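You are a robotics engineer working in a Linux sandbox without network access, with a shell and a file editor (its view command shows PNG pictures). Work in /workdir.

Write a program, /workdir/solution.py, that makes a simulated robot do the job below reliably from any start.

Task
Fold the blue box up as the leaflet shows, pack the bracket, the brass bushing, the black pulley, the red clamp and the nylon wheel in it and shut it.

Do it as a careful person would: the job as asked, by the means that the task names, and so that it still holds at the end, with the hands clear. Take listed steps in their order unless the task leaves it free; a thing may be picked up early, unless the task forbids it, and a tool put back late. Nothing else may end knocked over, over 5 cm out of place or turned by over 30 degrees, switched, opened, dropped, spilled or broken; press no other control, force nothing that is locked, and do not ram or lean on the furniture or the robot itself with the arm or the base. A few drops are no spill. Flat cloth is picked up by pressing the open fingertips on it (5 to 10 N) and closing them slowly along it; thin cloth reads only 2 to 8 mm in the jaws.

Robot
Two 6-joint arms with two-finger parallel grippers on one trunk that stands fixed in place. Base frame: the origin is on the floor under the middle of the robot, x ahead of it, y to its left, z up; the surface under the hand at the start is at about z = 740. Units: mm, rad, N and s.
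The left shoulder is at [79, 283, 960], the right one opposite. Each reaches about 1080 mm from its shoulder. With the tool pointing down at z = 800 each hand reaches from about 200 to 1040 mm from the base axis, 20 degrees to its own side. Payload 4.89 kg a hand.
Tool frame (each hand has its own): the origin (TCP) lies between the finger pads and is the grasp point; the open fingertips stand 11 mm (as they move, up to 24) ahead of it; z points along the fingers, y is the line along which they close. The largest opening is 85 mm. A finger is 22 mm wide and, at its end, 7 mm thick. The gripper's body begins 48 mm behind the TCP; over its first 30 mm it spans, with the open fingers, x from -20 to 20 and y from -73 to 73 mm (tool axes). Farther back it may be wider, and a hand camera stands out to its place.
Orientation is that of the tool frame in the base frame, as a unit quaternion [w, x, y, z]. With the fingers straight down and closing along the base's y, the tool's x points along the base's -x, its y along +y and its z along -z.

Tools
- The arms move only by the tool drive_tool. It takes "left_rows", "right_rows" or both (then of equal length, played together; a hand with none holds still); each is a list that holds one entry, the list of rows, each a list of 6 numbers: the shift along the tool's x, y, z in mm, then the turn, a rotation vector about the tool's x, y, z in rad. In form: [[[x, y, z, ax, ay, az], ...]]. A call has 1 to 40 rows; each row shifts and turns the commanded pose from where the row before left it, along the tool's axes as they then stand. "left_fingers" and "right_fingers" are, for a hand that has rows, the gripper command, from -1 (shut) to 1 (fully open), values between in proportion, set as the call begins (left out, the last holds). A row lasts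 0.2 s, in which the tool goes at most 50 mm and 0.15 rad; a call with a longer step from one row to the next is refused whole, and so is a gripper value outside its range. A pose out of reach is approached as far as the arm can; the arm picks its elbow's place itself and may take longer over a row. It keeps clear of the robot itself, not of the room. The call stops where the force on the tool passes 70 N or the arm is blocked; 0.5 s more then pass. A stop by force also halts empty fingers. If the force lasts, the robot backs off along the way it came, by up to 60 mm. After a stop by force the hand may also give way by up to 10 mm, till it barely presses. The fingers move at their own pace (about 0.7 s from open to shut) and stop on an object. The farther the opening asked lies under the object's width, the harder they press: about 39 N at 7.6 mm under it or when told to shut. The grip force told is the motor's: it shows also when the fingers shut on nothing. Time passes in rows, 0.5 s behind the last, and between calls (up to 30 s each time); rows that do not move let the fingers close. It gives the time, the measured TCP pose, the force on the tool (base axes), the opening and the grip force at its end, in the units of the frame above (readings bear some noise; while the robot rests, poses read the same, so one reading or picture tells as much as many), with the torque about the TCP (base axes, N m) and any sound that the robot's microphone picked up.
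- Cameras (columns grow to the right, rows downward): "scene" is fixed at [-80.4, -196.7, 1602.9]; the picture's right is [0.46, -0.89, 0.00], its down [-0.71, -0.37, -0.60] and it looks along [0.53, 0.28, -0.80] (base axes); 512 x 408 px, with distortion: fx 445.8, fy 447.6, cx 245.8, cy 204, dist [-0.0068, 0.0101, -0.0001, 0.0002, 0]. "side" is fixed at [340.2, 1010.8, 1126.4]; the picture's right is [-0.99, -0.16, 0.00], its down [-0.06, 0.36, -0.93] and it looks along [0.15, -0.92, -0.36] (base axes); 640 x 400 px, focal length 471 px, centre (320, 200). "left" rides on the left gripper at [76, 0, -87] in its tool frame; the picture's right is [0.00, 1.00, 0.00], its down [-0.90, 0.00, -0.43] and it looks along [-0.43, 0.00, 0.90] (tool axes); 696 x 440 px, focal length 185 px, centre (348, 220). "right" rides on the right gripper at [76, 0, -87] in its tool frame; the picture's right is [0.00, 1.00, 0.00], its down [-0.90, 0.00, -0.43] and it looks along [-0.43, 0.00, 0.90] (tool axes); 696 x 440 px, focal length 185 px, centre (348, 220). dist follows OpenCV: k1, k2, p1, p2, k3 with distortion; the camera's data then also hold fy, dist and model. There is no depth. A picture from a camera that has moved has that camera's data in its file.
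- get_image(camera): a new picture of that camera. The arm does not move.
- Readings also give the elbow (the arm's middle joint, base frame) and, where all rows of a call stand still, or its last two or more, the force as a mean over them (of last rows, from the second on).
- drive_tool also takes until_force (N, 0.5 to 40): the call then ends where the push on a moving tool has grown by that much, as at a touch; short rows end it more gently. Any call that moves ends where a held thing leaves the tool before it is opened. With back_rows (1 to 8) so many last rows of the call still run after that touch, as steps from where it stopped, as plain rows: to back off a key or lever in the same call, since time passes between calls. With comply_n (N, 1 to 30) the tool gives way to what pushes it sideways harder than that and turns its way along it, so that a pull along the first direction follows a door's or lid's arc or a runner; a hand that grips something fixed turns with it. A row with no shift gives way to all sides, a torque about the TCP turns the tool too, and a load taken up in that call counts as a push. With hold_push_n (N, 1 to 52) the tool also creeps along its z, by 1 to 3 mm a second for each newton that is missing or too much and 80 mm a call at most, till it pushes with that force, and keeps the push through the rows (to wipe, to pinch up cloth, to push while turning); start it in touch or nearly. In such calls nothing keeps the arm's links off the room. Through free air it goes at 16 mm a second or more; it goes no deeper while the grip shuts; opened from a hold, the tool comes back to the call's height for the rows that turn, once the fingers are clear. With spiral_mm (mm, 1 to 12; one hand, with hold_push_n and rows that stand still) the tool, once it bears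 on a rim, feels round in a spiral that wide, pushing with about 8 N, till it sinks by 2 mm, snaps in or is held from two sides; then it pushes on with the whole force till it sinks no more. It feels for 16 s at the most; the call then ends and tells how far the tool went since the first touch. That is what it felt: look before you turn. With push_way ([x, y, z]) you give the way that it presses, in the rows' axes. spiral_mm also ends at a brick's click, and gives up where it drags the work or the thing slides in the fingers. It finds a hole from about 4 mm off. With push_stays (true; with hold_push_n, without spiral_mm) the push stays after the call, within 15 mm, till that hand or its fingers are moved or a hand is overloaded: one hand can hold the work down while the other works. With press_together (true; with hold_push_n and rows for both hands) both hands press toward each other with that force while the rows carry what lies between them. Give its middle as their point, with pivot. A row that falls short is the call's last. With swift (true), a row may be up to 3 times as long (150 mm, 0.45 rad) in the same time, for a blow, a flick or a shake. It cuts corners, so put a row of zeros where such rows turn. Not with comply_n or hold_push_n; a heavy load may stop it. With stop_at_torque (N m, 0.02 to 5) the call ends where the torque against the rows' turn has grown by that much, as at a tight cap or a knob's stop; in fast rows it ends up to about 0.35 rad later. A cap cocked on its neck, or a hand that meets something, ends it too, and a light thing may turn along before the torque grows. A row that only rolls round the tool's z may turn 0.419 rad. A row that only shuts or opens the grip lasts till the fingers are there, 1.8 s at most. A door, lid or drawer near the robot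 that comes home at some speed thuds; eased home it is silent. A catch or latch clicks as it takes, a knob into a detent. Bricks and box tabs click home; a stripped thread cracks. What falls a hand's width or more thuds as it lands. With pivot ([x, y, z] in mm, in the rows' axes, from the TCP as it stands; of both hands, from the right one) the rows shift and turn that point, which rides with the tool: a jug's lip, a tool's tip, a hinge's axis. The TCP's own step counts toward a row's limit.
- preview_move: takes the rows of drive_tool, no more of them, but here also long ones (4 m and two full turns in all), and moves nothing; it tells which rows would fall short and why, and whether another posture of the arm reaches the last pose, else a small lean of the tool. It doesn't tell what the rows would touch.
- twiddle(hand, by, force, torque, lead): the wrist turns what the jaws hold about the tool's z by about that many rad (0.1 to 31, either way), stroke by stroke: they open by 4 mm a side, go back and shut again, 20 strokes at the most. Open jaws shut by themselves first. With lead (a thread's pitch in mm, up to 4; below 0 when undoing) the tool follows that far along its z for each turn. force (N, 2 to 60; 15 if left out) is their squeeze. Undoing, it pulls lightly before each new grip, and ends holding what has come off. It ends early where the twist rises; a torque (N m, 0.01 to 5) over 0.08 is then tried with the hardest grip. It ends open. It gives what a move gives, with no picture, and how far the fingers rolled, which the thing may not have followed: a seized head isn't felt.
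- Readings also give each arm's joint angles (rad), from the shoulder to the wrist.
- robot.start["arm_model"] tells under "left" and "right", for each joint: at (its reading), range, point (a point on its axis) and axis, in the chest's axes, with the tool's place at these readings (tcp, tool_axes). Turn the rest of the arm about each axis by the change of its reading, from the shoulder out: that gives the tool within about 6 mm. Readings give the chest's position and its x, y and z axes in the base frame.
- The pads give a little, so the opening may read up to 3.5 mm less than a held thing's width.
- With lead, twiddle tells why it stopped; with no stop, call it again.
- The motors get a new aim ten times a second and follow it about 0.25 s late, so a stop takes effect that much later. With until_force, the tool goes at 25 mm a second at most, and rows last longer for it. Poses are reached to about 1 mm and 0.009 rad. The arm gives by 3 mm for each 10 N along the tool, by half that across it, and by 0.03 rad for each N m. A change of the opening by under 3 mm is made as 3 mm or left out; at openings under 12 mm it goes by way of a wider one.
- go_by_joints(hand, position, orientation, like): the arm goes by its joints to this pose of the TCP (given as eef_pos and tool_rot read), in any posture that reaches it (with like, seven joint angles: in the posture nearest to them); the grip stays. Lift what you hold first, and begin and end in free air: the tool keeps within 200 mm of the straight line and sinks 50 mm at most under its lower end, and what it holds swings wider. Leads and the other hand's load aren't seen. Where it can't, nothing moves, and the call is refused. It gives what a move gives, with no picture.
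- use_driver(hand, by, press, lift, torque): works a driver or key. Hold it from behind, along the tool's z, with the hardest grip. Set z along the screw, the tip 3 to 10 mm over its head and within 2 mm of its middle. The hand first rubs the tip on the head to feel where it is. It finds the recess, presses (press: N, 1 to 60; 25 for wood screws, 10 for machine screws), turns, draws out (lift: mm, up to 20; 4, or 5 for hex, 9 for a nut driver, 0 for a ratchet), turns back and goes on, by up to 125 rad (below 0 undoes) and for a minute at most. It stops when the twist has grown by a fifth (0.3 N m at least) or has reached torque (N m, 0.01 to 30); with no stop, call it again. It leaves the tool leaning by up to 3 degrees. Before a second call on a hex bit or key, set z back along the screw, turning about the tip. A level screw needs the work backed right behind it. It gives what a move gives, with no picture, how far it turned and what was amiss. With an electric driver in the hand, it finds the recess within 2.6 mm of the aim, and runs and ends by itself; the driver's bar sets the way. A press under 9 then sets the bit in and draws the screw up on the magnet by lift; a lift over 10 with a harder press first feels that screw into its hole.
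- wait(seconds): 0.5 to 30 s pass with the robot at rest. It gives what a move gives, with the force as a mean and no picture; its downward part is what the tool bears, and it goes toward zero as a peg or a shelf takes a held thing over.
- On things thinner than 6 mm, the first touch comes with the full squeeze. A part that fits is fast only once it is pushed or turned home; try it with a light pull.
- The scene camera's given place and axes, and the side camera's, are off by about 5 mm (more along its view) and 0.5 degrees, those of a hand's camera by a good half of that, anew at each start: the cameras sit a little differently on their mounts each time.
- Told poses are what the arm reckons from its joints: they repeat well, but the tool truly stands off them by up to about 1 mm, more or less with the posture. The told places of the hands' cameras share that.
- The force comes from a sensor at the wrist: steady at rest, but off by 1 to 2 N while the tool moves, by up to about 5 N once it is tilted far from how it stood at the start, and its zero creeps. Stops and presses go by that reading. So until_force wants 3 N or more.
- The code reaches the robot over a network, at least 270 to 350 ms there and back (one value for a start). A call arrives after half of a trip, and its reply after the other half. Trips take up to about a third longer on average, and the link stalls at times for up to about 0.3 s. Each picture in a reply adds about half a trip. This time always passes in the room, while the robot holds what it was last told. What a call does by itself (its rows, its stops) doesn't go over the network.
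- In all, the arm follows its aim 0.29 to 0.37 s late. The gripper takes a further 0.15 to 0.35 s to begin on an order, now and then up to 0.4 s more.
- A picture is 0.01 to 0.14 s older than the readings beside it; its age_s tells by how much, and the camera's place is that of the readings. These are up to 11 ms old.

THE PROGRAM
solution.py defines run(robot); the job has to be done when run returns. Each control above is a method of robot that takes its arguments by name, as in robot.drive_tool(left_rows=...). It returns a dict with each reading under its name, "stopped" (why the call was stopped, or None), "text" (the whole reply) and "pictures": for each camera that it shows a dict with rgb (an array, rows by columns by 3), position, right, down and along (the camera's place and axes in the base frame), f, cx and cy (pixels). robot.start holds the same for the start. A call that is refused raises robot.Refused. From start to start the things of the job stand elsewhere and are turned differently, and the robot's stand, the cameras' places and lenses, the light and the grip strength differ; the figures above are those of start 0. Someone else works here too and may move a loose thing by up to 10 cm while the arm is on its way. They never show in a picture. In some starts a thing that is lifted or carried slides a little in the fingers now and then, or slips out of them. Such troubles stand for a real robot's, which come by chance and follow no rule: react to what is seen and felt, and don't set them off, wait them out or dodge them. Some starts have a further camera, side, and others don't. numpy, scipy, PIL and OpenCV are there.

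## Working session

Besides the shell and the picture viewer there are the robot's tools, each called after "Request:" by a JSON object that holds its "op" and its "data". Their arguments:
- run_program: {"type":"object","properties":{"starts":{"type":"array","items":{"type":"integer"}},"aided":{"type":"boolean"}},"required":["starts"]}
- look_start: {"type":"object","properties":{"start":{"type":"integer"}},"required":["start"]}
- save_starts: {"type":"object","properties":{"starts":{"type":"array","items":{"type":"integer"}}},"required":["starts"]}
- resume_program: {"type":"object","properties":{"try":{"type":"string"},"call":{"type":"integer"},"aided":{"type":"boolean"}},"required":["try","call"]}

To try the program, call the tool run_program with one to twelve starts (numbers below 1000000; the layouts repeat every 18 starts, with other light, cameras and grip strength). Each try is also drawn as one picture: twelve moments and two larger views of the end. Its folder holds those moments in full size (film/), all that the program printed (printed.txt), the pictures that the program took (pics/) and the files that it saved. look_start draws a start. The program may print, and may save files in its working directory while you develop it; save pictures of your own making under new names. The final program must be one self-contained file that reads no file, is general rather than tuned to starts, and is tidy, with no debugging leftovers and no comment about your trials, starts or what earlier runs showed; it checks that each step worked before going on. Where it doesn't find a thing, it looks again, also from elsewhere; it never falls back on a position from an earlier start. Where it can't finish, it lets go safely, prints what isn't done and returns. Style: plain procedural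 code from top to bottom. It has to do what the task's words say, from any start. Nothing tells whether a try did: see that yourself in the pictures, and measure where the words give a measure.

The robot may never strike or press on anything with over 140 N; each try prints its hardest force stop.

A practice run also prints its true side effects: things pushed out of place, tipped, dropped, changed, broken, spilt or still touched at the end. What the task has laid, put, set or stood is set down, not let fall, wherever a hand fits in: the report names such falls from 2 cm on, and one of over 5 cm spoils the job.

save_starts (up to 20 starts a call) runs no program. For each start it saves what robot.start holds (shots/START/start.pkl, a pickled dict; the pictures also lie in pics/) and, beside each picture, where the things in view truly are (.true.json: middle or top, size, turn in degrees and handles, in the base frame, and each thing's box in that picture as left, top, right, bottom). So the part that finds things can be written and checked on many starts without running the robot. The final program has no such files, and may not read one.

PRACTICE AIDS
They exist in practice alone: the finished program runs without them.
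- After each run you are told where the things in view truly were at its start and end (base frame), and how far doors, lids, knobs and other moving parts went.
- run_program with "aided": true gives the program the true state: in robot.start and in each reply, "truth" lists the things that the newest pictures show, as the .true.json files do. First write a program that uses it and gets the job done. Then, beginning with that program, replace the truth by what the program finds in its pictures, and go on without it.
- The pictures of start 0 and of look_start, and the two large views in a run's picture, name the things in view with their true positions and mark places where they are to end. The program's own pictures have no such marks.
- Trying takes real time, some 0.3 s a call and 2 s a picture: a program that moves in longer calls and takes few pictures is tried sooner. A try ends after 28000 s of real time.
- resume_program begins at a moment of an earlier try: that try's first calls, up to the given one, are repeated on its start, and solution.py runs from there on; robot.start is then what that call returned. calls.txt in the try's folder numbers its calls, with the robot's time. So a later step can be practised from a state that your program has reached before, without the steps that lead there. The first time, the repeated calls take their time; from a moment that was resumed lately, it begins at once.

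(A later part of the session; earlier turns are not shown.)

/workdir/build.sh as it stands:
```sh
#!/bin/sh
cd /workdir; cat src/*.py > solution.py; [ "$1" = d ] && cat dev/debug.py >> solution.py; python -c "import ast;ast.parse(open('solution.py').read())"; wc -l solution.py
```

```bash
cd /workdir; cat src/f_fold.py
```

```text
# ---------------------------------------------------------------- folding
def hold(hand, x, y, force, lean=30, height=CARD):
    """Hold the box down with shut fingers, the hand leaning out to its own side.

    A raised lid is brought down to the table for this; the tray then rocks up, and the back wall keeps its crease."""
    side = OUTWARD[hand]
    axes, tip = rx(-lean * side) @ rz(-90 * side) @ DOWN, (11, 0, 24)
    slope = max(job.folds.get('back wall', 0), 0) * (y > BACK_EDGE[1])

    def spot(above, angle):
        return at(BACK_EDGE + rx(angle) @ ((x, y, height) - BACK_EDGE) + UP * above, axes, tip)

    park(OTHER[hand])
    rise(hand, 160)
    travel(hand, spot(157, slope), spot(25 + slope / 3, slope), opening=0)
    if slope:
        move(hand, *(spot(0, angle) for angle in np.arange(slope + 8, 4, -2.5)))
    descend(hand, spot(3, 0))
    press(hand, force, stays=True)
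    if abs(height_of(hand, tip) - height) > 6:
        raise Trouble('the holding hand missed the box')


def across(name, middle, opening, camera_outside=True):
    """Poses for working a crease with the side faces of both fingers, by their distance from it and their height."""
    _, crease, way, _ = PANELS[name]
    hinge, way = np.array([crease[0], crease[1] or middle, 0]), np.array([*way, 0])
    axes = rz(np.degrees(np.arctan2(way[1], way[0])) + 180 * camera_outside) @ DOWN
    tip = (-11 if camera_outside else 11, 0, tip_ahead(opening))

    def spot(distance, height, lean=0):
        return at(hinge + way * distance + UP * height, turn(np.cross(UP, way), lean) @ axes, tip)

    return spot


def find_table(hand, spot, distance, opening):
    """Set the fingertips on the table beside the card. Returns their height there."""
    travel(hand, spot(distance, 160), spot(distance, 30), opening=opening)
    descend(hand, spot(distance, 3))
    press(hand, 5)
    height = height_of(hand, (0, 0, tip_ahead(opening)))
    if not -2.5 < height < 2:
        raise Trouble('the fingers did not find the table beside the card')
    return height - 0.1


def lift_edge(hand, spot, length, opening):
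    """Raise a flat panel by pushing on its edge: once to start the crease, then again from below."""
    table = find_table(hand, spot, length + 5, opening)
    move(hand, *(spot(length + gap, table) for gap in (1, -1.5, -4, -6, -7.5, -9, -9)),
         *(spot(length * cos(angle) - 9, table + length * sin(angle)) for angle in (6.5, 13, 19.5, 26)), rest=0)
    move(hand, spot(length + 3, table + length * sin(26)), spot(length + 3, table + 4),
         *(spot(length + gap, table + 1) for gap in (2, 2, -2.5, -6)),
         *(spot((length - 6) * cos(angle), min(table + 1 + length * (sin(angle) - sin(7)), length - 12))
           for angle in range(15, 66, 8)), rest=0)


# For each panel that is bent over the blank: where the right hand holds and how it leans, the panel's length, the
# working fingers' opening and radius, how far and how long the panel is bent, and the least angle it has to keep.
CREASES = {
    'left side': ((48, -15), 30, 49, 85, 38, 158, 12, 85),
    'right side': ((-55, -35), 30, 49, 85, 38, 158, 12, 85),
    'left wing': ((45, 190), 15, 41.5, 60, 31, 163, 6, 89),
    'right wing': ((-30, 172), 21, 41.5, 60, 31, 163, 6, 89),
    'flap': ((0, 180), 15, 44, 85, 33, 125, 0, 55),
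}


def crease(name):
    """Bend a panel well past upright, so that it springs back to where it is needed."""
    place, lean, length, opening, radius, bend, seconds, least = CREASES[name]
    of_lid, outward = PANELS[name][0] == 'lid', 10 * ('wing' in name)
    spot = across(name, 234 * of_lid, opening, camera_outside=not name.startswith('right'))
    for _ in range(3):
        if job.folds.get(name, 0) >= least:
            return
        hold('right', *place, 40, lean)
        if job.folds.get(name, 0) < 40:
            lift_edge('left', spot, length, opening)
        else:
            bend = min(bend + (least + 4 - job.folds[name]) * 1.5, 170)
            travel('left', spot(length, 160), spot(length, 25), opening=opening)
        move('left', *(spot(radius * cos(angle) + 1.4 * sin(angle), radius * sin(angle) + 1.4 * (1 - cos(angle)),
                            min(outward, (angle - 80) / 4)) for angle in [*np.arange(80, bend, 10), bend]), rest=2)
        if seconds:
            job.robot.wait(seconds=seconds)
        travel('left', spot(-10, radius - 1, outward), spot(25, radius - 1), spot(25, 80), step=20)
        rise('left', 160 + 60 * of_lid)
        if of_lid:
            rise('right', 110, step=5)
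        inspect('left', 60 + 60 * of_lid, *['back wall'] * of_lid, name)
    if job.folds[name] < least:
        raise Trouble(f'the {name} does not stay up')


def swing_ear(hand, name, axes):
    """Sweep an ear round the corner of its side wall with the shut fingers, and stand that wall up again."""
    x, y = np.sign(PANELS[name][3][0])
    wall = job.folds[PANELS[name][0]]
    hinge = np.array([x * (91.5 + 15 * cos(wall)), y * 83.5, 0])

    def behind(angle, height=15):
        along, ahead = np.array([-x * sin(angle), y * cos(angle), 0]), np.array([-x * cos(angle), -y * sin(angle), 0])
        thickness = 1.4 + 11 * abs(ahead @ axes[:, 0]) + 6.5 * abs(ahead @ axes[:, 1])
        return at(hinge + 36 * along - ahead * thickness + UP * height, axes)

    def beside(gap, height):
        return at((x * (99.4 + gap), y * 40, height), axes)

    travel(hand, behind(-42, 130), behind(-42, 80), opening=0)
    move(hand, behind(-42, 25), step=15)
    move(hand, *map(behind, np.linspace(-42, 154, 20)))
    job.robot.wait(seconds=3)
    travel(hand, *map(behind, (120, 85, 75)), behind(75, 80))
    if not job.locked:
        travel(hand, beside(22, 80), *(beside(gap, 30) for gap in (22, 6, -1.5, -1.5, 8)), beside(10, 80))
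    rise(hand, 130)


def fold_ears(end):
    """Turn in both ears at the front or the back."""
    holder, y = ('left', 64) if end == 'front' else ('right', -20)
    hand, ears = OTHER[holder], [f'{side} {end} ear' for side in ('right', 'left')]
    hold(holder, 0, y, 25)
    for name in ears:
        if job.folds.get(name, 0) < 45:
            swing_ear(hand, name, rz(-90 * OUTWARD[hand]) @ DOWN)
    inspect(hand, 0, *ears)
    for name in ears:
        job.folds[name] = 85 if job.folds[name] > 15 else 0
    if not all(job.folds[name] for name in ears):
        raise Trouble(f'a {end} ear still sticks out')


def pinch(hand, what):
    """Shut the fingers on card, and check that it is between them."""
    move(hand, opening=0, rest=4)
    if not 0.3 < job.reply[hand + '_grip_width'] < 13:
        raise Trouble(f'the {what} is not in the fingers')


def tipped(tilt, point, axes):
    """A tool pose that rides with the tray as it tips forward on its front edge, or back on its back edge."""
    edge = FRONT_EDGE if tilt > 0 else BACK_EDGE
    return at(edge + rx(tilt) @ (point - edge), rx(tilt) @ axes, TCP)


def on_wall(tilt, back=0):
    return tipped(tilt, (0, -83, 40 + back), DOWN)


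def roll_front_wall():
    """Raise the front wall, roll the inner wall over the ears and push it home."""
    spot = across('front wall', 0, FULL_OPENING)

    def with_edge(angle):
        # The edge does not slide on the fingers: off its own arc, the wall would buckle at its upper creases.
        radius = np.interp(angle, (12, 45), (98, 101.5))
        return spot(radius * cos(angle), table - 2 + radius * sin(angle))

    def over_ears(angle):
        radius = np.interp(angle, (0, 50), (22, 26))
        return spot(1.4 * cos(angle) - radius * sin(angle), 50.4 + radius * cos(angle) + 1.4 * sin(angle))

    hold('left', 0, 74, 40)
    if job.folds.get('front wall', 0) < 25:
        table = find_table('right', spot, 111.5, FULL_OPENING)
        move('right', *(spot(distance, table) for distance in (107.5, 105, 103, 101, 99.5, 99.5)),
             *(spot(52.5 + 47 * cos(angle), table + 54 * sin(angle)) for angle in np.linspace(7.6, 38, 5)))
        move('right', spot(109.5, 30), spot(109.5, table + 4), spot(108.5, table + 1))
        move('right', spot(103.5, table + 1), spot(100.5, table + 2), *map(with_edge, range(8, 81, 6)))
        move('right', spot(8, 85), spot(0, 72), step=8)
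    else:
        travel('right', spot(75, 160), spot(75, 30), opening=FULL_OPENING)
        move('right', spot(25, 30), spot(3, 40), spot(3, 60), spot(0, 72), step=10)
    job.folds.update({'front wall': 60, 'wall top': 50, 'inner wall': 50})
    move('right', *map(over_ears, (10, 20, 30, 30, 30, *range(35, 91, 5))))
    if move('right', spot(-44, 50), spot(-52, 45), spot(-53, 35), spot(-51, 22), step=5, until_force=25):
        raise Trouble('the inner wall is caught on an ear')
    press('left', 50, stays=True)
    move('right', *(at((0, y, z), rx(-15) @ rz(90) @ DOWN, (11, 0, 11)) for y, z in ((-48, 14), (-58, 9))), step=3)
    for force in (15, 22, 30):
        press('right', force, way=-rz(job.pose[3])[:, 1])
    position, axes = job.aim['right']
    travel('right', *((position + rz(job.pose[3]) @ (0, 28, z), axes) for z in (3, 90)), step=15)
    inspect('right', 0, 'front wall')


def lock_front_wall():
    """Fold the front wall and press its tabs into their slots."""
    if job.folds.get('front wall', 0) < 80:
        roll_front_wall()
    if job.folds['front wall'] < 80:
        raise Trouble('the front wall does not stay up')
    axes = rz(90) @ DOWN
    for x in (0, -50, 50):
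        travel('right', at((x, -83, 110), axes), at((x, -83, 60), axes), opening=0)
        for force in (8, 28):
            press('right', force)
        home = job.clicks >= 2 or height_of('right', SHUT_TIP) < 52.3
        rise('right', 110)
        if home:
            break
        travel('right', on_wall(0, 95), on_wall(0, 50), opening=34)
        descend('right', on_wall(0, -9))
        pinch('right', 'front wall')
        move('right', opening=34, rest=4)
        rise('right', 110)
    else:
        raise Trouble('the tabs are not in their slots')
    job.folds.update({name: 90 for name in ('wall top', 'inner wall', 'left front ear', 'right front ear')})
    inspect('right', 0, 'front wall', 'left side', 'right side')
    if job.folds['front wall'] < 85:
        raise Trouble('the front wall is not locked')
    job.folds['front wall'] = 90
    job.locked = {'front wall', 'wall top', 'inner wall', 'left side', 'right side'}


def level_tray():
    """Where the box has stayed rocked back, take it by the front wall and stand the tray on the table."""
    tilt = job.folds['back wall']
    if tilt < -4:
        park('left')
        travel('right', on_wall(tilt, 110), on_wall(tilt, 50), opening=40)
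        descend('right', on_wall(tilt))
        pinch('right', 'front wall')
        move('right', *map(on_wall, np.linspace(tilt, 0, 14)))
        move('right', opening=34, rest=4)
        inspect('right', 0, 'back wall')
    if job.folds['back wall'] < -4:
        raise Trouble('the tray does not stand on the table')


def raise_back_wall():
    """Tip the tray forward to hand the lid to the other hand, set it back and crease the back wall upright.

    The wall springs half way back, which leaves the box open."""
    def on_flap(tilt, angle, back=0):
        return tipped(tilt, (0, 86.5, 1.4) + rx(angle) @ (0, 218 + back, 0), rx(angle - 90) @ DOWN)

    inspect('right', 0, 'back wall')
    level_tray()
    start = job.folds['back wall']
    if start >= 28:
        return
    tilts = np.linspace(36 - start, 0, 13)
    travel('right', on_wall(0, 110), on_wall(0, 50), opening=34)
    descend('right', on_wall(0))
    try:
        pinch('right', 'front wall')
        move('right', *map(on_wall, tilts[::-1]))
        travel('left', on_flap(tilts[0], start, 85), opening=70)
        move('left', on_flap(tilts[0], start), step=15)
        pinch('left', 'lid')
        play({'right': [on_wall(tilt) for tilt in tilts], 'left': [on_flap(tilt, 36 - tilt) for tilt in tilts]})
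        move('left', *(on_flap(0, angle) for angle in range(40, 91, 5)))
        job.robot.wait(seconds=4)
        move('left', *(on_flap(0, angle) for angle in range(85, 39, -5)))
    finally:
        move('left', opening=70, rest=4)
        position, axes = job.aim['left']
        travel('left', (position - 85 * axes[:, 2], axes))
        move('right', on_wall(0), step=3)
        move('right', opening=34, rest=4)
    inspect('right', 0, 'back wall')
    if job.folds['back wall'] < 28:
        raise Trouble('the back wall does not stay up')


# ---------------------------------------------------------------- packing and shutting
def pack(name):
    """Carry a part low to the front of the box, lift it over the wall and stand it in its place."""
    grip = take('right', name)
    start, slot = job.places[name], box_to_base(job.pose, (*PARTS[name].slot, 0))
    detour = way_round('right', start, slot)
    if np.linalg.norm(detour - job.pose[:2]) < 190:
        detour = job.pose[:2] + (start[:2] - job.pose[:2]) * min(190 / np.linalg.norm(start[:2] - job.pose[:2]), 1)
    outside = job.pose[:2] + (detour - job.pose[:2]) * min(190 / np.linalg.norm(detour - job.pose[:2]), 1)
    square = job.pose[3], 0
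    travel('right', holding(name, detour, 28, grip), holding(name, outside, 28, grip),
           holding(name, outside, 64, grip), holding(name, slot, 64, square), step=30)
    check_grip()
    travel('right', holding(name, slot, 28, square), step=20)
    set_down()
    inside = (np.abs((GRID - job.pose[:2]) @ rz(job.pose[3])[:2, :2]) < 75).all(2)
    for pose in (holding(name, slot, 100, square), at((56, 0, 215), DOWN, TCP)):
        place = find_part([look('right', pose)], name, inside)
        if place is not None:
            job.places[name] = place
            job.packed.add(name)
            return
    raise Trouble(f'the {name} is not seen in the box')


def on_lid(elevation, along, above):
    """A point by its distance along the lid from the top of the upright back wall, and above the lid."""
    return (0, 86.5, 50.9) + rx(-elevation) @ (0, -along, above)


def lower_lid():
    """One hand brings the lid over; the other's open fingers bend the flap in and lead it behind the front wall."""
    upright, opening = rz(-90) @ DOWN, 70
    leaning, corner = rx(-40) @ upright, (-11, 0, 24)

    def behind_wall(angle):
        return at((0, 88 + 212.5 * cos(angle), 212.5 * sin(angle) - 25), upright, corner)

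    def behind_lid(elevation, along=75):
        slide = 22 * (elevation < 40)
        return at(on_lid(elevation, along - slide, 1.4) - slide * leaning[:, 0], leaning, corner)

    def astride(elevation, along, back=0):
        axes = rx(22.2 - elevation) @ DOWN
        return at(on_lid(elevation, along, -25) - back * axes[:, 2], axes, (0, -opening / 2, tip_ahead(opening)))

    def backstop(y, z):
        return at((0, y, z), rx(-30) @ upright, corner)

    start = min(job.folds['back wall'], 45) - 5
    hold('right', 0, -83, 15, height=52)
    y, z = 116 + 212.5 * cos(start), 212.5 * sin(start) - 27
    travel('left', at((0, y, 230), upright, corner), at((0, y, z), upright, corner), opening=0)
    move('left', *map(behind_wall, np.arange(90, start - 1, -5)[::-1]))
    move('left', behind_lid(90, 135), behind_lid(90), step=20)
    move('left', *map(behind_lid, range(85, 47, -5)))
    travel('right', at((0, -120, 90), rx(30) @ rz(90) @ DOWN, (11, 0, 24)))
    travel('right', at((0, -160, 200), rx(-4) @ DOWN, (0, -opening / 2, tip_ahead(opening))), opening=opening)
    move('left', *map(behind_lid, (45, 40, 35, 30, 28)))
    move('right', astride(28, 188, 60), astride(28, 188), astride(25, 188), step=20)
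    move('left', backstop(110, 100), backstop(105, 38), backstop(88, 38), step=20)
    move('right', astride(25, 155), step=5)
    move('right', *(astride(elevation, 155) for elevation in (22, 19, 17, 17, 15, 13.5, 12)), step=5)
    move('right', astride(12, 190), step=8)
    move('right', *(astride(elevation, 190) for elevation in (9, 6, 3, 1, 1, 0, -1)), step=8)
    travel('right', astride(-1, 190, 50), step=15)
    travel('left', backstop(130, 60))


def lid_angle():
    """Measure the lid's crease from both sides, after giving it time to spring open."""
    park('left')
    rise('right', 230)
    job.robot.wait(seconds=5)
    views = [look('right', at((x, -40, 240), DOWN, TCP)) for x in (-60, 90)]
    job.folds.update({'back wall': 88, 'flap': 88})
    job.folds['lid'] = fold_angle(views, 'lid', np.arange(0, 97, 3))
    locate_box(views)
    job.folds['lid'] = fold_angle(views, 'lid', np.arange(0, 97, 1))
    return job.folds['lid']


def shut_lid():
    if job.folds.get('lid', 0) < 75:
        inspect('right', 0)
        lower_lid()
    else:
        hold('right', 0, -60, 10, height=52)
    if lid_angle() < 88:
        raise Trouble('the lid stands open')


# ---------------------------------------------------------------- the job
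STEPS = [
    ('measuring the cameras', calibrate),
    ('folding the left side', crease, 'left side'),
    ('folding the right side', crease, 'right side'),
    ('turning in the front ears', fold_ears, 'front'),
    ('locking the front wall', lock_front_wall),
    ('turning in the back ears', fold_ears, 'back'),
    ('raising the back wall', raise_back_wall),
    ('folding the left wing', crease, 'left wing'),
    ('folding the right wing', crease, 'right wing'),
    ('folding the flap', crease, 'flap'),
    ('standing the tray on the table', level_tray),
    *((f'packing the {name}', pack, name) for name in sorted(PARTS, key=lambda name: not PARTS[name].round)),
    ('shutting the lid', shut_lid),
]


def withdraw():
    """Set down what is held, back the fingers out of the work and take both hands aside."""
    for _ in range(2):
        try:
            if job.held:
                set_down()
            for hand in ('right', 'left'):
                rise(hand, 200)
            park('right', 'left')
            return
        except Trouble as trouble:
            print(f'While withdrawing: {trouble}')


def run(robot):
    job.__dict__.update(
        robot=robot, reply=robot.start, pose=np.array([0.0, 0.0, TABLE_HEIGHT, 0.0]), goal=None, felt=False,
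        folds={}, locked=set(), places={}, packed=set(), held=None, clicks=0, room=None, inside=None,
        trim={hand: np.zeros(7) for hand in OTHER},
        base={hand: np.array(robot.start['arm_model'][hand]['point'][0][:2]) for hand in OTHER})
    job.aim = {hand: reading(hand) for hand in OTHER}
    for hand in OTHER:
        rise(hand, 290)
    surveyed = False
    for number, (title, step, *arguments) in enumerate(STEPS):
        for _ in range(4):
            try:
                if not surveyed:
                    survey()
                    make_room()
                    surveyed = True
                step(*arguments)
                break
            except Trouble as trouble:
                print(f'While {title}: {trouble}')
                withdraw()
                surveyed = False
        else:
            print('Not done: ' + ', '.join(left[0] for left in STEPS[number:]))
            return
    withdraw()
    print('The box is folded, packed and shut.')
```

```bash
cd /workdir; ./build.sh d; cat dev/debug.py; cat dev/probe.py; cat tmp/x1.py; ls runs | tail -20
```

```text
1319 solution.py


# ---- development logging
import traceback as _tb, pickle as _pk
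np.set_printoptions(precision=1, suppress=True, linewidth=220)
_f = open('log.txt', 'w', buffering=1); _T = {}; _n = [0]
def L(*a): print(*a, file=_f)
def _where(): return '>'.join(f.name for f in _tb.extract_stack() if f.name in globals() and f.name not in ('run', 'move', 'play', 'drive', 'travel', '_where', 'wrap') and not f.name.startswith('_'))
class _R:
    def __init__(s, r): s.r = r; s.start = r.start; s.Refused = r.Refused
    def wait(s, **k): _n[0] += 1; return s.r.wait(**k)
    def drive_tool(s, **k):
        _n[0] += 1; r = job.reply = s.r.drive_tool(**k)
        for h in OTHER:
            if h + '_rows' in k:
                p, R = reading(h); w = r[h + '_grip_width']
                L(f"#{_n[0]} {r['t']:.0f}s {_where()} {h[0].upper()}", base_to_box(job.pose, p + R[:, 2] * tip_ahead(w)), 'F', np.array(r[h + '_wrist_force']) @ rz(job.pose[3]), 'w', w, r['stopped'] or '', r.get('heard') or '', 'SHORT' if 'out of reach' in r['text'] else '')
        return r
    def get_image(s, **k):
        _n[0] += 1; g = s.r.get_image(**k); t = g.get('truth') or []
        for x in t['things'] if isinstance(t, dict) else t: _T[x['name']] = x
        L(f'#{_n[0]} PIC', k['camera'], _where()); return g
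def _truth():
    b = _T.get('blue box')
    if not b: return ''
    return f"err {job.pose[[0, 1, 3]] - [*b['centre'][:2], b['yaw']]} true " + ' '.join(f"{''.join(w[0] for w in k[9:].split())}={v['now']:.0f}" for k, v in _T.items() if k.startswith('blue box') and abs(v.get('now', 0)) > 1.5)
def _after(name, text):
    f = globals()[name]
    def _g(*a, **k):
        try: return f(*a, **k)
        finally: L('==', name, *[x for x in a if isinstance(x, str)], text(*a))
    globals()[name] = _g
_pose = lambda *a: f"{job.pose} {_truth()}"
_after('inspect', lambda h, y, *c: f"{[job.folds.get(n) for n in c]} {_pose()}")
_after('lid_angle', lambda: f"{job.folds.get('lid')} {_pose()}")
_after('slide_box', lambda: f"goal {job.goal} {_pose()}")
_after('survey', lambda: f"{_pose()} {job.places}")
_after('calibrate', lambda: f"{_pose()} {job.trim}")
_after('take', lambda h, n, *a: f"{job.places.get(n)}")
STEPS[0] = (STEPS[0][0], calibrate)
def _state(): return {k: v for k, v in job.__dict__.items() if k not in ('robot', 'reply')}
def _snap(k, title, f):
    def _g(*a):
        L('== STEP', k, title, 'after call', _n[0]); _pk.dump((k, _state()), open(f'snap_{_n[0]}.pkl', 'wb')); return f(*a)
    return _g
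STEPS = [(s[0], _snap(k, s[0], s[1]), *s[2:]) for k, s in enumerate(STEPS)]
def _resume(robot, state, first, last=99):
    job.__dict__.update(state); job.robot = _R(robot); job.reply = robot.start
    for title, step, *arguments in STEPS[first:last]:
        try: step(*arguments)
        except Trouble as t: print(title, t); L('== TROUBLE', t); return
_run = run
def run(robot):
    try: _run(_R(robot))
    finally: _pk.dump({k: v for k, v in job.__dict__.items() if k not in ('robot', 'reply')}, open('job.pkl', 'wb'))


def _state_of(path): return _pk.load(open('/workdir/runs/' + path, 'rb'))[1]
def T(tag='', cams=('right',)):
    for c in cams: g = job.robot.get_image(camera=c)
    t = g.get('truth') or []
    t = t['things'] if isinstance(t, dict) else t
    b = [x for x in t if x['name'] == 'blue box']
    L('   TRUTH', tag, base_to_box(job.pose, b[0]['centre'])[:2] if b else '', ' '.join(f"{''.join(w[0] for w in x['name'][9:].split())}={x['now']:.1f}" for x in sorted(t, key=lambda x: x['name']) if x['name'].startswith('blue box') and abs(x.get('now', 0)) > 1.5 and (x.get('now') > 0 or 'ear' not in x['name'])))
def _begin(robot, path):
    job.__dict__.update(_state_of(path)); job.robot = _R(robot); job.reply = robot.start
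_drive = drive
def drive(**k):
    _drive(**k)
    if _LOG: T('', ('right',))
_LOG = []
def run(robot):
    _begin(robot, '056_start138/snap_323.pkl')
    inspect('right', 0)
    _LOG.append(1)
    lower_lid()
050_start6
050_start9
051_start4
052_start4
053_start2
053_start3
053_start5
053_start7
056_start116
056_start119
056_start122
056_start136
056_start138
056_start139
057_start122
058_start122
059_start122
060_start122
061_start122
062_start138
```

Request:
{"op": "run_program", "data": {"starts": [122,123,124,107,127,7], "aided": true}}

```text
start 122: the program ran to its end; ended at 1061 s after 398 calls; force stops 0; side effects: none; picture: runs/063_start122/film.png
truly, at the start (base frame, mm): blue box middle [496.0, 172.0, 741.0], turned 31.0 degrees; bracket middle [623.0, -171.0, 749.0], turned 126.0 degrees; blue box inside top [495.0, 174.0, 743.0], turned 31.0 degrees; brass bushing middle [531.0, -102.0, 750.0], turned 6.0 degrees; black pulley middle [465.0, -81.0, 749.0], turned 65.0 degrees; red clamp middle [699.0, -61.0, 749.0], turned -93.0 degrees; nylon wheel middle [638.0, -45.0, 750.0], turned 27.0 degrees; blue box right side middle [596.0, 231.0, 741.0], turned to 0.0 degrees (shut 90.0, open 0.0); blue box right back ear middle [540.0, 326.0, 741.0], turned to 0.0 degrees (shut 90.0, open 0.0); blue box back wall middle [439.0, 268.0, 741.0], turned to -0.0 degrees (shut 90.0, open 0.0); blue box right front ear middle [653.0, 134.0, 741.0], turned to -0.0 degrees (shut 90.0, open 0.0); blue box right lid wing middle [475.0, 416.0, 741.0], turned to 0.0 degrees (shut 90.0, open 0.0); blue box front wall middle [553.0, 76.0, 741.0], turned to -0.0 degrees (shut 90.0, open 0.0); blue box lid middle [386.0, 359.0, 741.0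], turned to -0.0 degrees (shut 90.0, open 0.0); blue box inner wall middle [581.0, 29.0, 741.0], turned to -0.0 degrees (shut 90.0, open 0.0); box leaflet middle [848.0, 123.0, 873.0], turned -85.0 degrees
truly, at the end (base frame, mm): blue box middle [528.0, 133.0, 741.0], turned -7.0 degrees; bracket middle [532.0, 168.0, 752.0], turned 173.0 degrees; blue box inside top [528.0, 134.0, 743.0], turned -7.0 degrees; brass bushing middle [475.0, 175.0, 753.0], turned 15.0 degrees; black pulley middle [489.0, 113.0, 752.0], turned 68.0 degrees; red clamp middle [586.0, 161.0, 752.0], turned -8.0 degrees; nylon wheel middle [560.0, 104.0, 753.0], turned 30.0 degrees; green work shirt middle [685.0, -544.0, 781.0], its own corners (two of the hem, then the upper outer ends) [[549.0, -500.0, 742.0], [685.0, -526.0, 741.0], [599.0, -621.0, 743.0], [615.0, -465.0, 741.0]], the middle of its top edge [824.0, -553.0, 749.0], 13% lying open; black thumb nut middle [620.0, 628.0, 754.0], turned -90.0 degrees; bronze half nut middle [668.0, 628.0, 761.0], turned -90.0 degrees; black thumb nut middle [620.0, 688.0, 754.0], turned -90.0 degrees; bronze half nut middle [668.0, 688.0, 761.0], turned -90.0 degrees; blue box left back ear middle [475.0, 223.0, 766.0], turned to 89.5 degrees (shut 90.0, open 0.0); blue box back wall middle [539.0, 219.0, 766.0], turned to 87.5 degrees (shut 90.0, open 0.0); brass thumb nut middle [620.0, 748.0, 754.0], turned -90.0 degrees; wing lock screw middle [668.0, 748.0, 766.0], turned -90.0 degrees
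truly, parts that move: blue box right side turns from 90 (shut) to 0 (open) degrees: 0 at the start, 0 to 152 on the way, 91.2 at the end; blue box right back ear turns from 90 (shut) to 0 (open) degrees: 0 at the start, -49.3 to 159.1 on the way, 89.5 at the end; blue box back wall turns from 90 (shut) to 0 (open) degrees: -0 at the start, -0.1 to 90.6 on the way, 87.5 at the end; blue box right front ear turns from 90 (shut) to 0 (open) degrees: -0 at the start, -49.4 to 154.4 on the way, 89.6 at the end; blue box right lid wing turns from 90 (shut) to 0 (open) degrees: 0 at the start, -0.1 to 162.3 on the way, 95.8 at the end; blue box front wall turns from 90 (shut) to 0 (open) degrees: -0 at the start, -0 to 90.8 on the way, 89.4 at the end; blue box lid turns from 90 (shut) to 0 (open) degrees: -0 at the start, -1.2 to 93.4 on the way, 93.4 at the end; blue box inner wall turns from 90 (shut) to 0 (open) degrees: -0 at the start, -0 to 107.3 on the way, 89.3 at the end
The box is folded, packed and shut.

start 123: the program ran to its end; ended at 961 s after 367 calls; force stops 0; side effects: none; picture: runs/063_start123/film.png
truly, at the start (base frame, mm): blue box middle [442.0, 57.0, 741.0], turned 17.0 degrees; bracket middle [575.0, -322.0, 749.0], turned 100.0 degrees; blue box inside top [442.0, 59.0, 743.0], turned 17.0 degrees; brass bushing middle [402.0, -227.0, 750.0], turned 17.0 degrees; black pulley middle [431.0, -345.0, 749.0], turned 81.0 degrees; red clamp middle [679.0, -221.0, 749.0], turned -67.0 degrees; nylon wheel middle [592.0, -164.0, 750.0], turned -112.0 degrees; blue box right front ear middle [586.0, -18.0, 741.0], turned to -0.0 degrees (shut 90.0, open 0.0); box leaflet middle [759.0, 108.0, 873.0], turned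 -91.0 degrees; blue box right side middle [553.0, 90.0, 741.0], turned to 0.0 degrees (shut 90.0, open 0.0); blue box front wall middle [474.0, -50.0, 741.0], turned to -0.0 degrees (shut 90.0, open 0.0); blue box wall top middle [482.0, -76.0, 741.0], turned to -0.0 degrees (shut 90.0, open 0.0); blue box inner wall middle [490.0, -103.0, 741.0], turned to -0.0 degrees (shut 90.0, open 0.0); blue box right back ear middle [522.0, 196.0, 741.0], turned to 0.0 degrees (shut 90.0, open 0.0); blue box left front ear middle [363.0, -84.0, 741.0], turned to -0.0 degrees (shut 90.0, open 0.0); blue box back wall middle [410.0, 164.0, 741.0], turned to -0.0 degrees (shut 90.0, open 0.0)
truly, at the end (base frame, mm): blue box middle [477.0, -12.0, 741.0], turned 1.0 degrees; bracket middle [475.0, 25.0, 752.0], turned -180.0 degrees; blue box inside top [477.0, -11.0, 743.0], turned 1.0 degrees; brass bushing middle [418.0, 25.0, 753.0], turned 22.0 degrees; black pulley middle [441.0, -37.0, 752.0], turned 81.0 degrees; red clamp middle [529.0, 26.0, 752.0], turned 0.0 degrees; nylon wheel middle [511.0, -35.0, 753.0], turned -112.0 degrees; black thumb nut middle [570.0, 528.0, 754.0], turned -90.0 degrees; bronze half nut middle [618.0, 528.0, 761.0], turned -90.0 degrees; black thumb nut middle [570.0, 588.0, 754.0], turned -90.0 degrees; bronze half nut middle [618.0, 588.0, 761.0], turned -90.0 degrees; green work shirt middle [635.0, -644.0, 781.0], its own corners (two of the hem, then the upper outer ends) [[499.0, -600.0, 742.0], [635.0, -626.0, 741.0], [549.0, -720.0, 743.0], [565.0, -565.0, 741.0]], the middle of its top edge [774.0, -653.0, 749.0], 13% lying open; brass thumb nut middle [570.0, 648.0, 754.0], turned -90.0 degrees; wing lock screw middle [618.0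, 648.0, 766.0], turned -90.0 degrees; short lead screw middle [668.0, 618.0, 763.0], turned 180.0 degrees; long lead screw middle [714.0, 618.0, 763.0], turned 180.0 degrees
truly, parts that move: blue box right front ear turns from 90 (shut) to 0 (open) degrees: -0 at the start, -51.8 to 153 on the way, 89.6 at the end; blue box right side turns from 90 (shut) to 0 (open) degrees: 0 at the start, 0 to 152.7 on the way, 91.2 at the end; blue box front wall turns from 90 (shut) to 0 (open) degrees: -0 at the start, -0.1 to 91 on the way, 89.4 at the end; blue box wall top turns from 90 (shut) to 0 (open) degrees: -0 at the start, -0 to 98.7 on the way, 89.6 at the end; blue box inner wall turns from 90 (shut) to 0 (open) degrees: -0 at the start, -0 to 107.6 on the way, 89.6 at the end; blue box right back ear turns from 90 (shut) to 0 (open) degrees: 0 at the start, -51.7 to 157.4 on the way, 90.1 at the end; blue box left front ear turns from 90 (shut) to 0 (open) degrees: -0 at the start, -32.9 to 153.2 on the way, 89.6 at the end; blue box back wall turns from 90 (shut) to 0 (open) degrees: -0 at the start, -0.1 to 90.6 on the way, 87.6 at the end
The box is folded, packed and shut.

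start 124: the program ran to its end; ended at 1017 s after 390 calls; force stops 0; side effects: none; picture: runs/063_start124/film.png
truly, at the start (base frame, mm): blue box middle [557.0, 245.0, 741.0], turned 3.0 degrees; bracket middle [569.0, -201.0, 749.0], turned -99.0 degrees; blue box inside top [557.0, 246.0, 743.0], turned 3.0 degrees; brass bushing middle [507.0, -24.0, 750.0], turned 36.0 degrees; black pulley middle [382.0, -3.0, 749.0], turned -119.0 degrees; red clamp middle [376.0, 161.0, 749.0], turned 64.0 degrees; nylon wheel middle [687.0, -38.0, 750.0], turned -130.0 degrees; blue box back wall middle [551.0, 356.0, 741.0], turned to 0.0 degrees (shut 90.0, open 0.0); blue box right back ear middle [667.0, 362.0, 741.0], turned to 0.0 degrees (shut 90.0, open 0.0); blue box left back ear middle [435.0, 349.0, 741.0], turned to 0.0 degrees (shut 90.0, open 0.0); blue box right side middle [673.0, 251.0, 741.0], turned to -0.0 degrees (shut 90.0, open 0.0); blue box left side middle [441.0, 238.0, 741.0], turned to 0.0 degrees (shut 90.0, open 0.0); box leaflet middle [789.0, 302.0, 873.0], turned -86.0 degrees; blue box lid middle [545.0, 462.0, 741.0], turned to 0.0 degrees (shut 90.0, open 0.0); blue box front wall middle [563.0, 133.0, 741.0], turned to -0.0 degrees (shut 90.0, open 0.0); blue box right lid wing middle [651.0, 471.0, 741.0], turned to 0.0 degrees (shut 90.0, open 0.0)
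truly, at the end (base frame, mm): blue box middle [498.0, 59.0, 741.0], turned -5.0 degrees; bracket middle [499.0, 96.0, 752.0], turned 175.0 degrees; blue box inside top [498.0, 61.0, 743.0], turned -5.0 degrees; brass bushing middle [442.0, 101.0, 753.0], turned 30.0 degrees; black pulley middle [460.0, 39.0, 752.0], turned -118.0 degrees; red clamp middle [553.0, 92.0, 752.0], turned -5.0 degrees; nylon wheel middle [531.0, 33.0, 753.0], turned -136.0 degrees; green work shirt middle [635.0, -494.0, 781.0], its own corners (two of the hem, then the upper outer ends) [[499.0, -450.0, 742.0], [635.0, -476.0, 741.0], [549.0, -571.0, 743.0], [565.0, -415.0, 741.0]], the middle of its top edge [774.0, -503.0, 749.0], 13% lying open; black thumb nut middle [570.0, 678.0, 754.0], turned -90.0 degrees; bronze half nut middle [618.0, 678.0, 761.0], turned -90.0 degrees; black thumb nut middle [570.0, 738.0, 754.0], turned -90.0 degrees; bronze half nut middle [618.0, 738.0, 761.0], turned -90.0 degrees; box leaflet middle [789.0, 302.0, 873.0], turned -86.0 degrees; brass thumb nut middle [570.0, 798.0, 754.0], turned -90.0 degrees
truly, parts that move: blue box back wall turns from 90 (shut) to 0 (open) degrees: 0 at the start, 0 to 90.6 on the way, 87.5 at the end; blue box right back ear turns from 90 (shut) to 0 (open) degrees: 0 at the start, -53.4 to 158 on the way, 89.5 at the end; blue box left back ear turns from 90 (shut) to 0 (open) degrees: 0 at the start, -35.8 to 161 on the way, 89.6 at the end; blue box right side turns from 90 (shut) to 0 (open) degrees: -0 at the start, -0 to 153.1 on the way, 91.2 at the end; blue box left side turns from 90 (shut) to 0 (open) degrees: 0 at the start, 0 to 148.5 on the way, 90.7 at the end; blue box lid turns from 90 (shut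) to 0 (open) degrees: 0 at the start, -1.4 to 93.2 on the way, 93.2 at the end; blue box front wall turns from 90 (shut) to 0 (open) degrees: -0 at the start, -0.1 to 91 on the way, 89.4 at the end; blue box right lid wing turns from 90 (shut) to 0 (open) degrees: 0 at the start, 0 to 162.1 on the way, 95.8 at the end
The box is folded, packed and shut.

start 107: the program ran to its end; ended at 1068 s after 404 calls; force stops 1, the hardest at 70 N; side effects: none; picture: runs/063_start107/film.png
truly, at the start (base frame, mm): blue box middle [455.0, 244.0, 741.0], turned 15.0 degrees; bracket middle [349.0, -186.0, 749.0], turned -99.0 degrees; blue box inside top [455.0, 246.0, 743.0], turned 15.0 degrees; brass bushing middle [404.0, -1.0, 750.0], turned 32.0 degrees; black pulley middle [558.0, -135.0, 749.0], turned 73.0 degrees; red clamp middle [300.0, -25.0, 749.0], turned 94.0 degrees; nylon wheel middle [463.0, -43.0, 750.0], turned -6.0 degrees; blue box right side middle [567.0, 275.0, 741.0], turned to 0.0 degrees (shut 90.0, open 0.0); blue box right back ear middle [538.0, 382.0, 741.0], turned to 0.0 degrees (shut 90.0, open 0.0); box leaflet middle [832.0, 143.0, 873.0], turned -108.0 degrees; blue box right front ear middle [597.0, 167.0, 741.0], turned to -0.0 degrees (shut 90.0, open 0.0); blue box back wall middle [426.0, 352.0, 741.0], turned to -0.0 degrees (shut 90.0, open 0.0); blue box right lid wing middle [499.0, 485.0, 741.0], turned to 0.0 degrees (shut 90.0, open 0.0); blue box front wall middle [485.0, 137.0, 741.0], turned to -0.0 degrees (shut 90.0, open 0.0); blue box wall top middle [493.0, 110.0, 741.0], turned to -0.0 degrees (shut 90.0, open 0.0); blue box inner wall middle [500.0, 84.0, 741.0], turned to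 -0.0 degrees (shut 90.0, open 0.0)
truly, at the end (base frame, mm): blue box middle [528.0, 135.0, 741.0], turned -2.0 degrees; bracket middle [532.0, 170.0, 752.0], turned 179.0 degrees; blue box inside top [528.0, 136.0, 743.0], turned -2.0 degrees; brass bushing middle [473.0, 171.0, 753.0], turned 30.0 degrees; black pulley middle [492.0, 110.0, 752.0], turned 72.0 degrees; red clamp middle [585.0, 168.0, 752.0], turned 178.0 degrees; nylon wheel middle [564.0, 108.0, 753.0], turned -7.0 degrees; green work shirt middle [585.0, -494.0, 781.0], its own corners (two of the hem, then the upper outer ends) [[449.0, -450.0, 742.0], [585.0, -476.0, 741.0], [499.0, -571.0, 743.0], [515.0, -415.0, 741.0]], the middle of its top edge [724.0, -503.0, 749.0], 13% lying open; black thumb nut middle [520.0, 678.0, 754.0], turned -90.0 degrees; bronze half nut middle [568.0, 678.0, 761.0], turned -90.0 degrees; black thumb nut middle [520.0, 738.0, 754.0], turned -90.0 degrees; bronze half nut middle [568.0, 738.0, 761.0], turned -90.0 degrees; blue box left back ear middle [467.0, 219.0, 766.0], turned to 90.5 degrees (shut 90.0, open 0.0); blue box back wall middle [531.0, 222.0, 766.0], turned to 87.8 degrees (shut 90.0, open 0.0); short lead screw middle [618.0, 768.0, 763.0], turned 180.0 degrees; blue box right back ear middle [594.0, 216.0, 765.0], turned to 90.5 degrees (shut 90.0, open 0.0)
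truly, parts that move: blue box right side turns from 90 (shut) to 0 (open) degrees: 0 at the start, 0 to 150.3 on the way, 91.1 at the end; blue box right back ear turns from 90 (shut) to 0 (open) degrees: 0 at the start, -42.9 to 161.4 on the way, 90.5 at the end; blue box right front ear turns from 90 (shut) to 0 (open) degrees: -0 at the start, -43 to 155.1 on the way, 89.6 at the end; blue box back wall turns from 90 (shut) to 0 (open) degrees: -0 at the start, -0.1 to 90.6 on the way, 87.8 at the end; blue box right lid wing turns from 90 (shut) to 0 (open) degrees: 0 at the start, 0 to 160.9 on the way, 95.2 at the end; blue box front wall turns from 90 (shut) to 0 (open) degrees: -0 at the start, -0 to 91 on the way, 89.4 at the end; blue box wall top turns from 90 (shut) to 0 (open) degrees: -0 at the start, -0.2 to 98.8 on the way, 89.2 at the end; blue box inner wall turns from 90 (shut) to 0 (open) degrees: -0 at the start, -0 to 107.6 on the way, 90 at the end
While folding the left side: stopped in row 8 (right hand): the force on the tool passed its limit at 70 N (the readings are from after the stop); the commanded pose is now the measured one
The box is folded, packed and shut.

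start 127: the program ran to its end; ended at 1045 s after 397 calls; force stops 0; side effects: none; picture: runs/063_start127/film.png
truly, at the start (base frame, mm): blue box middle [433.0, 171.0, 741.0], turned 1.0 degrees; bracket middle [318.0, -206.0, 749.0], turned -1.0 degrees; blue box inside top [433.0, 172.0, 743.0], turned 1.0 degrees; brass bushing middle [360.0, -72.0, 750.0], turned 18.0 degrees; black pulley middle [378.0, -138.0, 749.0], turned 129.0 degrees; red clamp middle [445.0, -87.0, 749.0], turned -112.0 degrees; nylon wheel middle [485.0, -195.0, 750.0], turned 177.0 degrees; box leaflet middle [723.0, 253.0, 873.0], turned -78.0 degrees; blue box right side middle [549.0, 172.0, 741.0], turned to 0.0 degrees (shut 90.0, open 0.0); blue box right front ear middle [551.0, 60.0, 741.0], turned to -0.0 degrees (shut 90.0, open 0.0); blue box right back ear middle [548.0, 283.0, 741.0], turned to 0.0 degrees (shut 90.0, open 0.0); blue box front wall middle [435.0, 59.0, 741.0], turned to -0.0 degrees (shut 90.0, open 0.0); blue box wall top middle [435.0, 31.0, 741.0], turned to -0.0 degrees (shut 90.0, open 0.0); blue box back wall middle [432.0, 282.0, 741.0], turned to -0.0 degrees (shut 90.0, open 0.0); blue box inner wall middle [436.0, 4.0, 741.0], turned to 0.0 degrees (shut 90.0, open 0.0); blue box left side middle [317.0, 169.0, 741.0], turned to 0.0 degrees (shut 90.0, open 0.0)
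truly, at the end (base frame, mm): blue box middle [493.0, -9.0, 741.0], turned 15.0 degrees; bracket middle [484.0, 27.0, 752.0], turned 15.0 degrees; blue box inside top [492.0, -7.0, 743.0], turned 15.0 degrees; brass bushing middle [427.0, 12.0, 753.0], turned 17.0 degrees; black pulley middle [463.0, -42.0, 752.0], turned 124.0 degrees; red clamp middle [537.0, 41.0, 752.0], turned -165.0 degrees; nylon wheel middle [533.0, -22.0, 753.0], turned 172.0 degrees; green work shirt middle [535.0, -544.0, 781.0], its own corners (two of the hem, then the upper outer ends) [[399.0, -500.0, 742.0], [535.0, -526.0, 741.0], [449.0, -621.0, 743.0], [465.0, -465.0, 741.0]], the middle of its top edge [674.0, -553.0, 749.0], 13% lying open; bronze half nut middle [518.0, 628.0, 761.0], turned -90.0 degrees; black thumb nut middle [470.0, 628.0, 754.0], turned -90.0 degrees; bronze half nut middle [518.0, 688.0, 761.0], turned -90.0 degrees; black thumb nut middle [470.0, 688.0, 754.0], turned -90.0 degrees; short lead screw middle [568.0, 718.0, 763.0], turned 180.0 degrees; wing lock screw middle [518.0, 748.0, 766.0], turned -90.0 degrees; long lead screw middle [614.0, 718.0, 763.0], turned 180.0 degrees; brass thumb nut middle [470.0, 748.0, 754.0], turned -90.0 degrees
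truly, parts that move: blue box right side turns from 90 (shut) to 0 (open) degrees: 0 at the start, 0 to 154 on the way, 91.2 at the end; blue box right front ear turns from 90 (shut) to 0 (open) degrees: -0 at the start, -56.7 to 157.4 on the way, 89.6 at the end; blue box right back ear turns from 90 (shut) to 0 (open) degrees: 0 at the start, -56.6 to 159.2 on the way, 91.5 at the end; blue box front wall turns from 90 (shut) to 0 (open) degrees: -0 at the start, -0 to 91 on the way, 89.4 at the end; blue box wall top turns from 90 (shut) to 0 (open) degrees: -0 at the start, -0.2 to 98.5 on the way, 89 at the end; blue box back wall turns from 90 (shut) to 0 (open) degrees: -0 at the start, -0 to 90.6 on the way, 87.7 at the end; blue box inner wall turns from 90 (shut) to 0 (open) degrees: 0 at the start, 0 to 107.5 on the way, 90.1 at the end; blue box left side turns from 90 (shut) to 0 (open) degrees: 0 at the start, 0 to 151.1 on the way, 91.1 at the end
The box is folded, packed and shut.

start 7: the program ran to its end; ended at 1015 s after 368 calls; force stops 0; side effects: none; picture: runs/063_start7/film.png
truly, at the start (base frame, mm): blue box middle [488.0, 173.0, 741.0], turned 0.0 degrees; bracket middle [604.0, -251.0, 749.0], turned -141.0 degrees; blue box inside top [488.0, 175.0, 743.0], turned 0.0 degrees; brass bushing middle [520.0, -115.0, 750.0], turned -24.0 degrees; black pulley middle [683.0, 27.0, 749.0], turned -100.0 degrees; red clamp middle [420.0, -113.0, 749.0], turned -100.0 degrees; nylon wheel middle [623.0, -101.0, 750.0], turned -8.0 degrees; blue box right back ear middle [604.0, 284.0, 741.0], turned to 0.0 degrees (shut 90.0, open 0.0); box leaflet middle [837.0, 302.0, 873.0], turned -86.0 degrees;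 blue box right side middle [604.0, 173.0, 741.0], turned to 0.0 degrees (shut 90.0, open 0.0); blue box right lid wing middle [594.0, 394.0, 741.0], turned to 0.0 degrees (shut 90.0, open 0.0); blue box back wall middle [488.0, 285.0, 741.0], turned to -0.0 degrees (shut 90.0, open 0.0); blue box lid middle [488.0, 391.0, 741.0], turned to 0.0 degrees (shut 90.0, open 0.0); blue box right front ear middle [603.0, 61.0, 741.0], turned to -0.0 degrees (shut 90.0, open 0.0); blue box left back ear middle [372.0, 284.0, 741.0], turned to 0.0 degrees (shut 90.0, open 0.0); blue box lid flap middle [489.0, 492.0, 741.0], turned to 0.0 degrees (shut 90.0, open 0.0)
truly, at the end (base frame, mm): blue box middle [537.0, 135.0, 741.0], turned 0.0 degrees; bracket middle [540.0, 170.0, 752.0], turned 179.0 degrees; blue box inside top [537.0, 136.0, 743.0], turned 0.0 degrees; brass bushing middle [482.0, 172.0, 753.0], turned -23.0 degrees; black pulley middle [503.0, 110.0, 752.0], turned -102.0 degrees; red clamp middle [596.0, 169.0, 752.0], turned 179.0 degrees; nylon wheel middle [574.0, 109.0, 753.0], turned -8.0 degrees; green work shirt middle [685.0, -544.0, 781.0], its own corners (two of the hem, then the upper outer ends) [[549.0, -500.0, 742.0], [685.0, -526.0, 741.0], [599.0, -621.0, 743.0], [615.0, -465.0, 741.0]], the middle of its top edge [824.0, -553.0, 749.0], 13% lying open; black thumb nut middle [620.0, 628.0, 754.0], turned -90.0 degrees; bronze half nut middle [668.0, 628.0, 761.0], turned -90.0 degrees; black thumb nut middle [620.0, 688.0, 754.0], turned -90.0 degrees; bronze half nut middle [668.0, 688.0, 761.0], turned -90.0 degrees; blue box left back ear middle [474.0, 217.0, 766.0], turned to 92.6 degrees (shut 90.0, open 0.0); blue box back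 wall middle [538.0, 222.0, 766.0], turned to 87.7 degrees (shut 90.0, open 0.0); brass thumb nut middle [620.0, 748.0, 754.0], turned -90.0 degrees; blue box right back ear middle [602.0, 217.0, 766.0], turned to 90.9 degrees (shut 90.0, open 0.0)
truly, parts that move: blue box right back ear turns from 90 (shut) to 0 (open) degrees: 0 at the start, -38.8 to 157.7 on the way, 90.9 at the end; blue box right side turns from 90 (shut) to 0 (open) degrees: 0 at the start, 0 to 149.3 on the way, 89.8 at the end; blue box right lid wing turns from 90 (shut) to 0 (open) degrees: 0 at the start, 0 to 159 on the way, 94.1 at the end; blue box back wall turns from 90 (shut) to 0 (open) degrees: -0 at the start, -0.1 to 90.6 on the way, 87.7 at the end; blue box lid turns from 90 (shut) to 0 (open) degrees: 0 at the start, -1.2 to 91.9 on the way, 91.9 at the end; blue box right front ear turns from 90 (shut) to 0 (open) degrees: -0 at the start, -38.9 to 154.1 on the way, 89.6 at the end; blue box left back ear turns from 90 (shut) to 0 (open) degrees: 0 at the start, -31.8 to 162.5 on the way, 92.6 at the end; blue box lid flap turns from 90 (shut) to 0 (open) degrees: 0 at the start, -1.1 to 124.6 on the way, 87.7 at the end
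While locking the front wall: the inner wall is caught on an ear
The box is folded, packed and shut.
```

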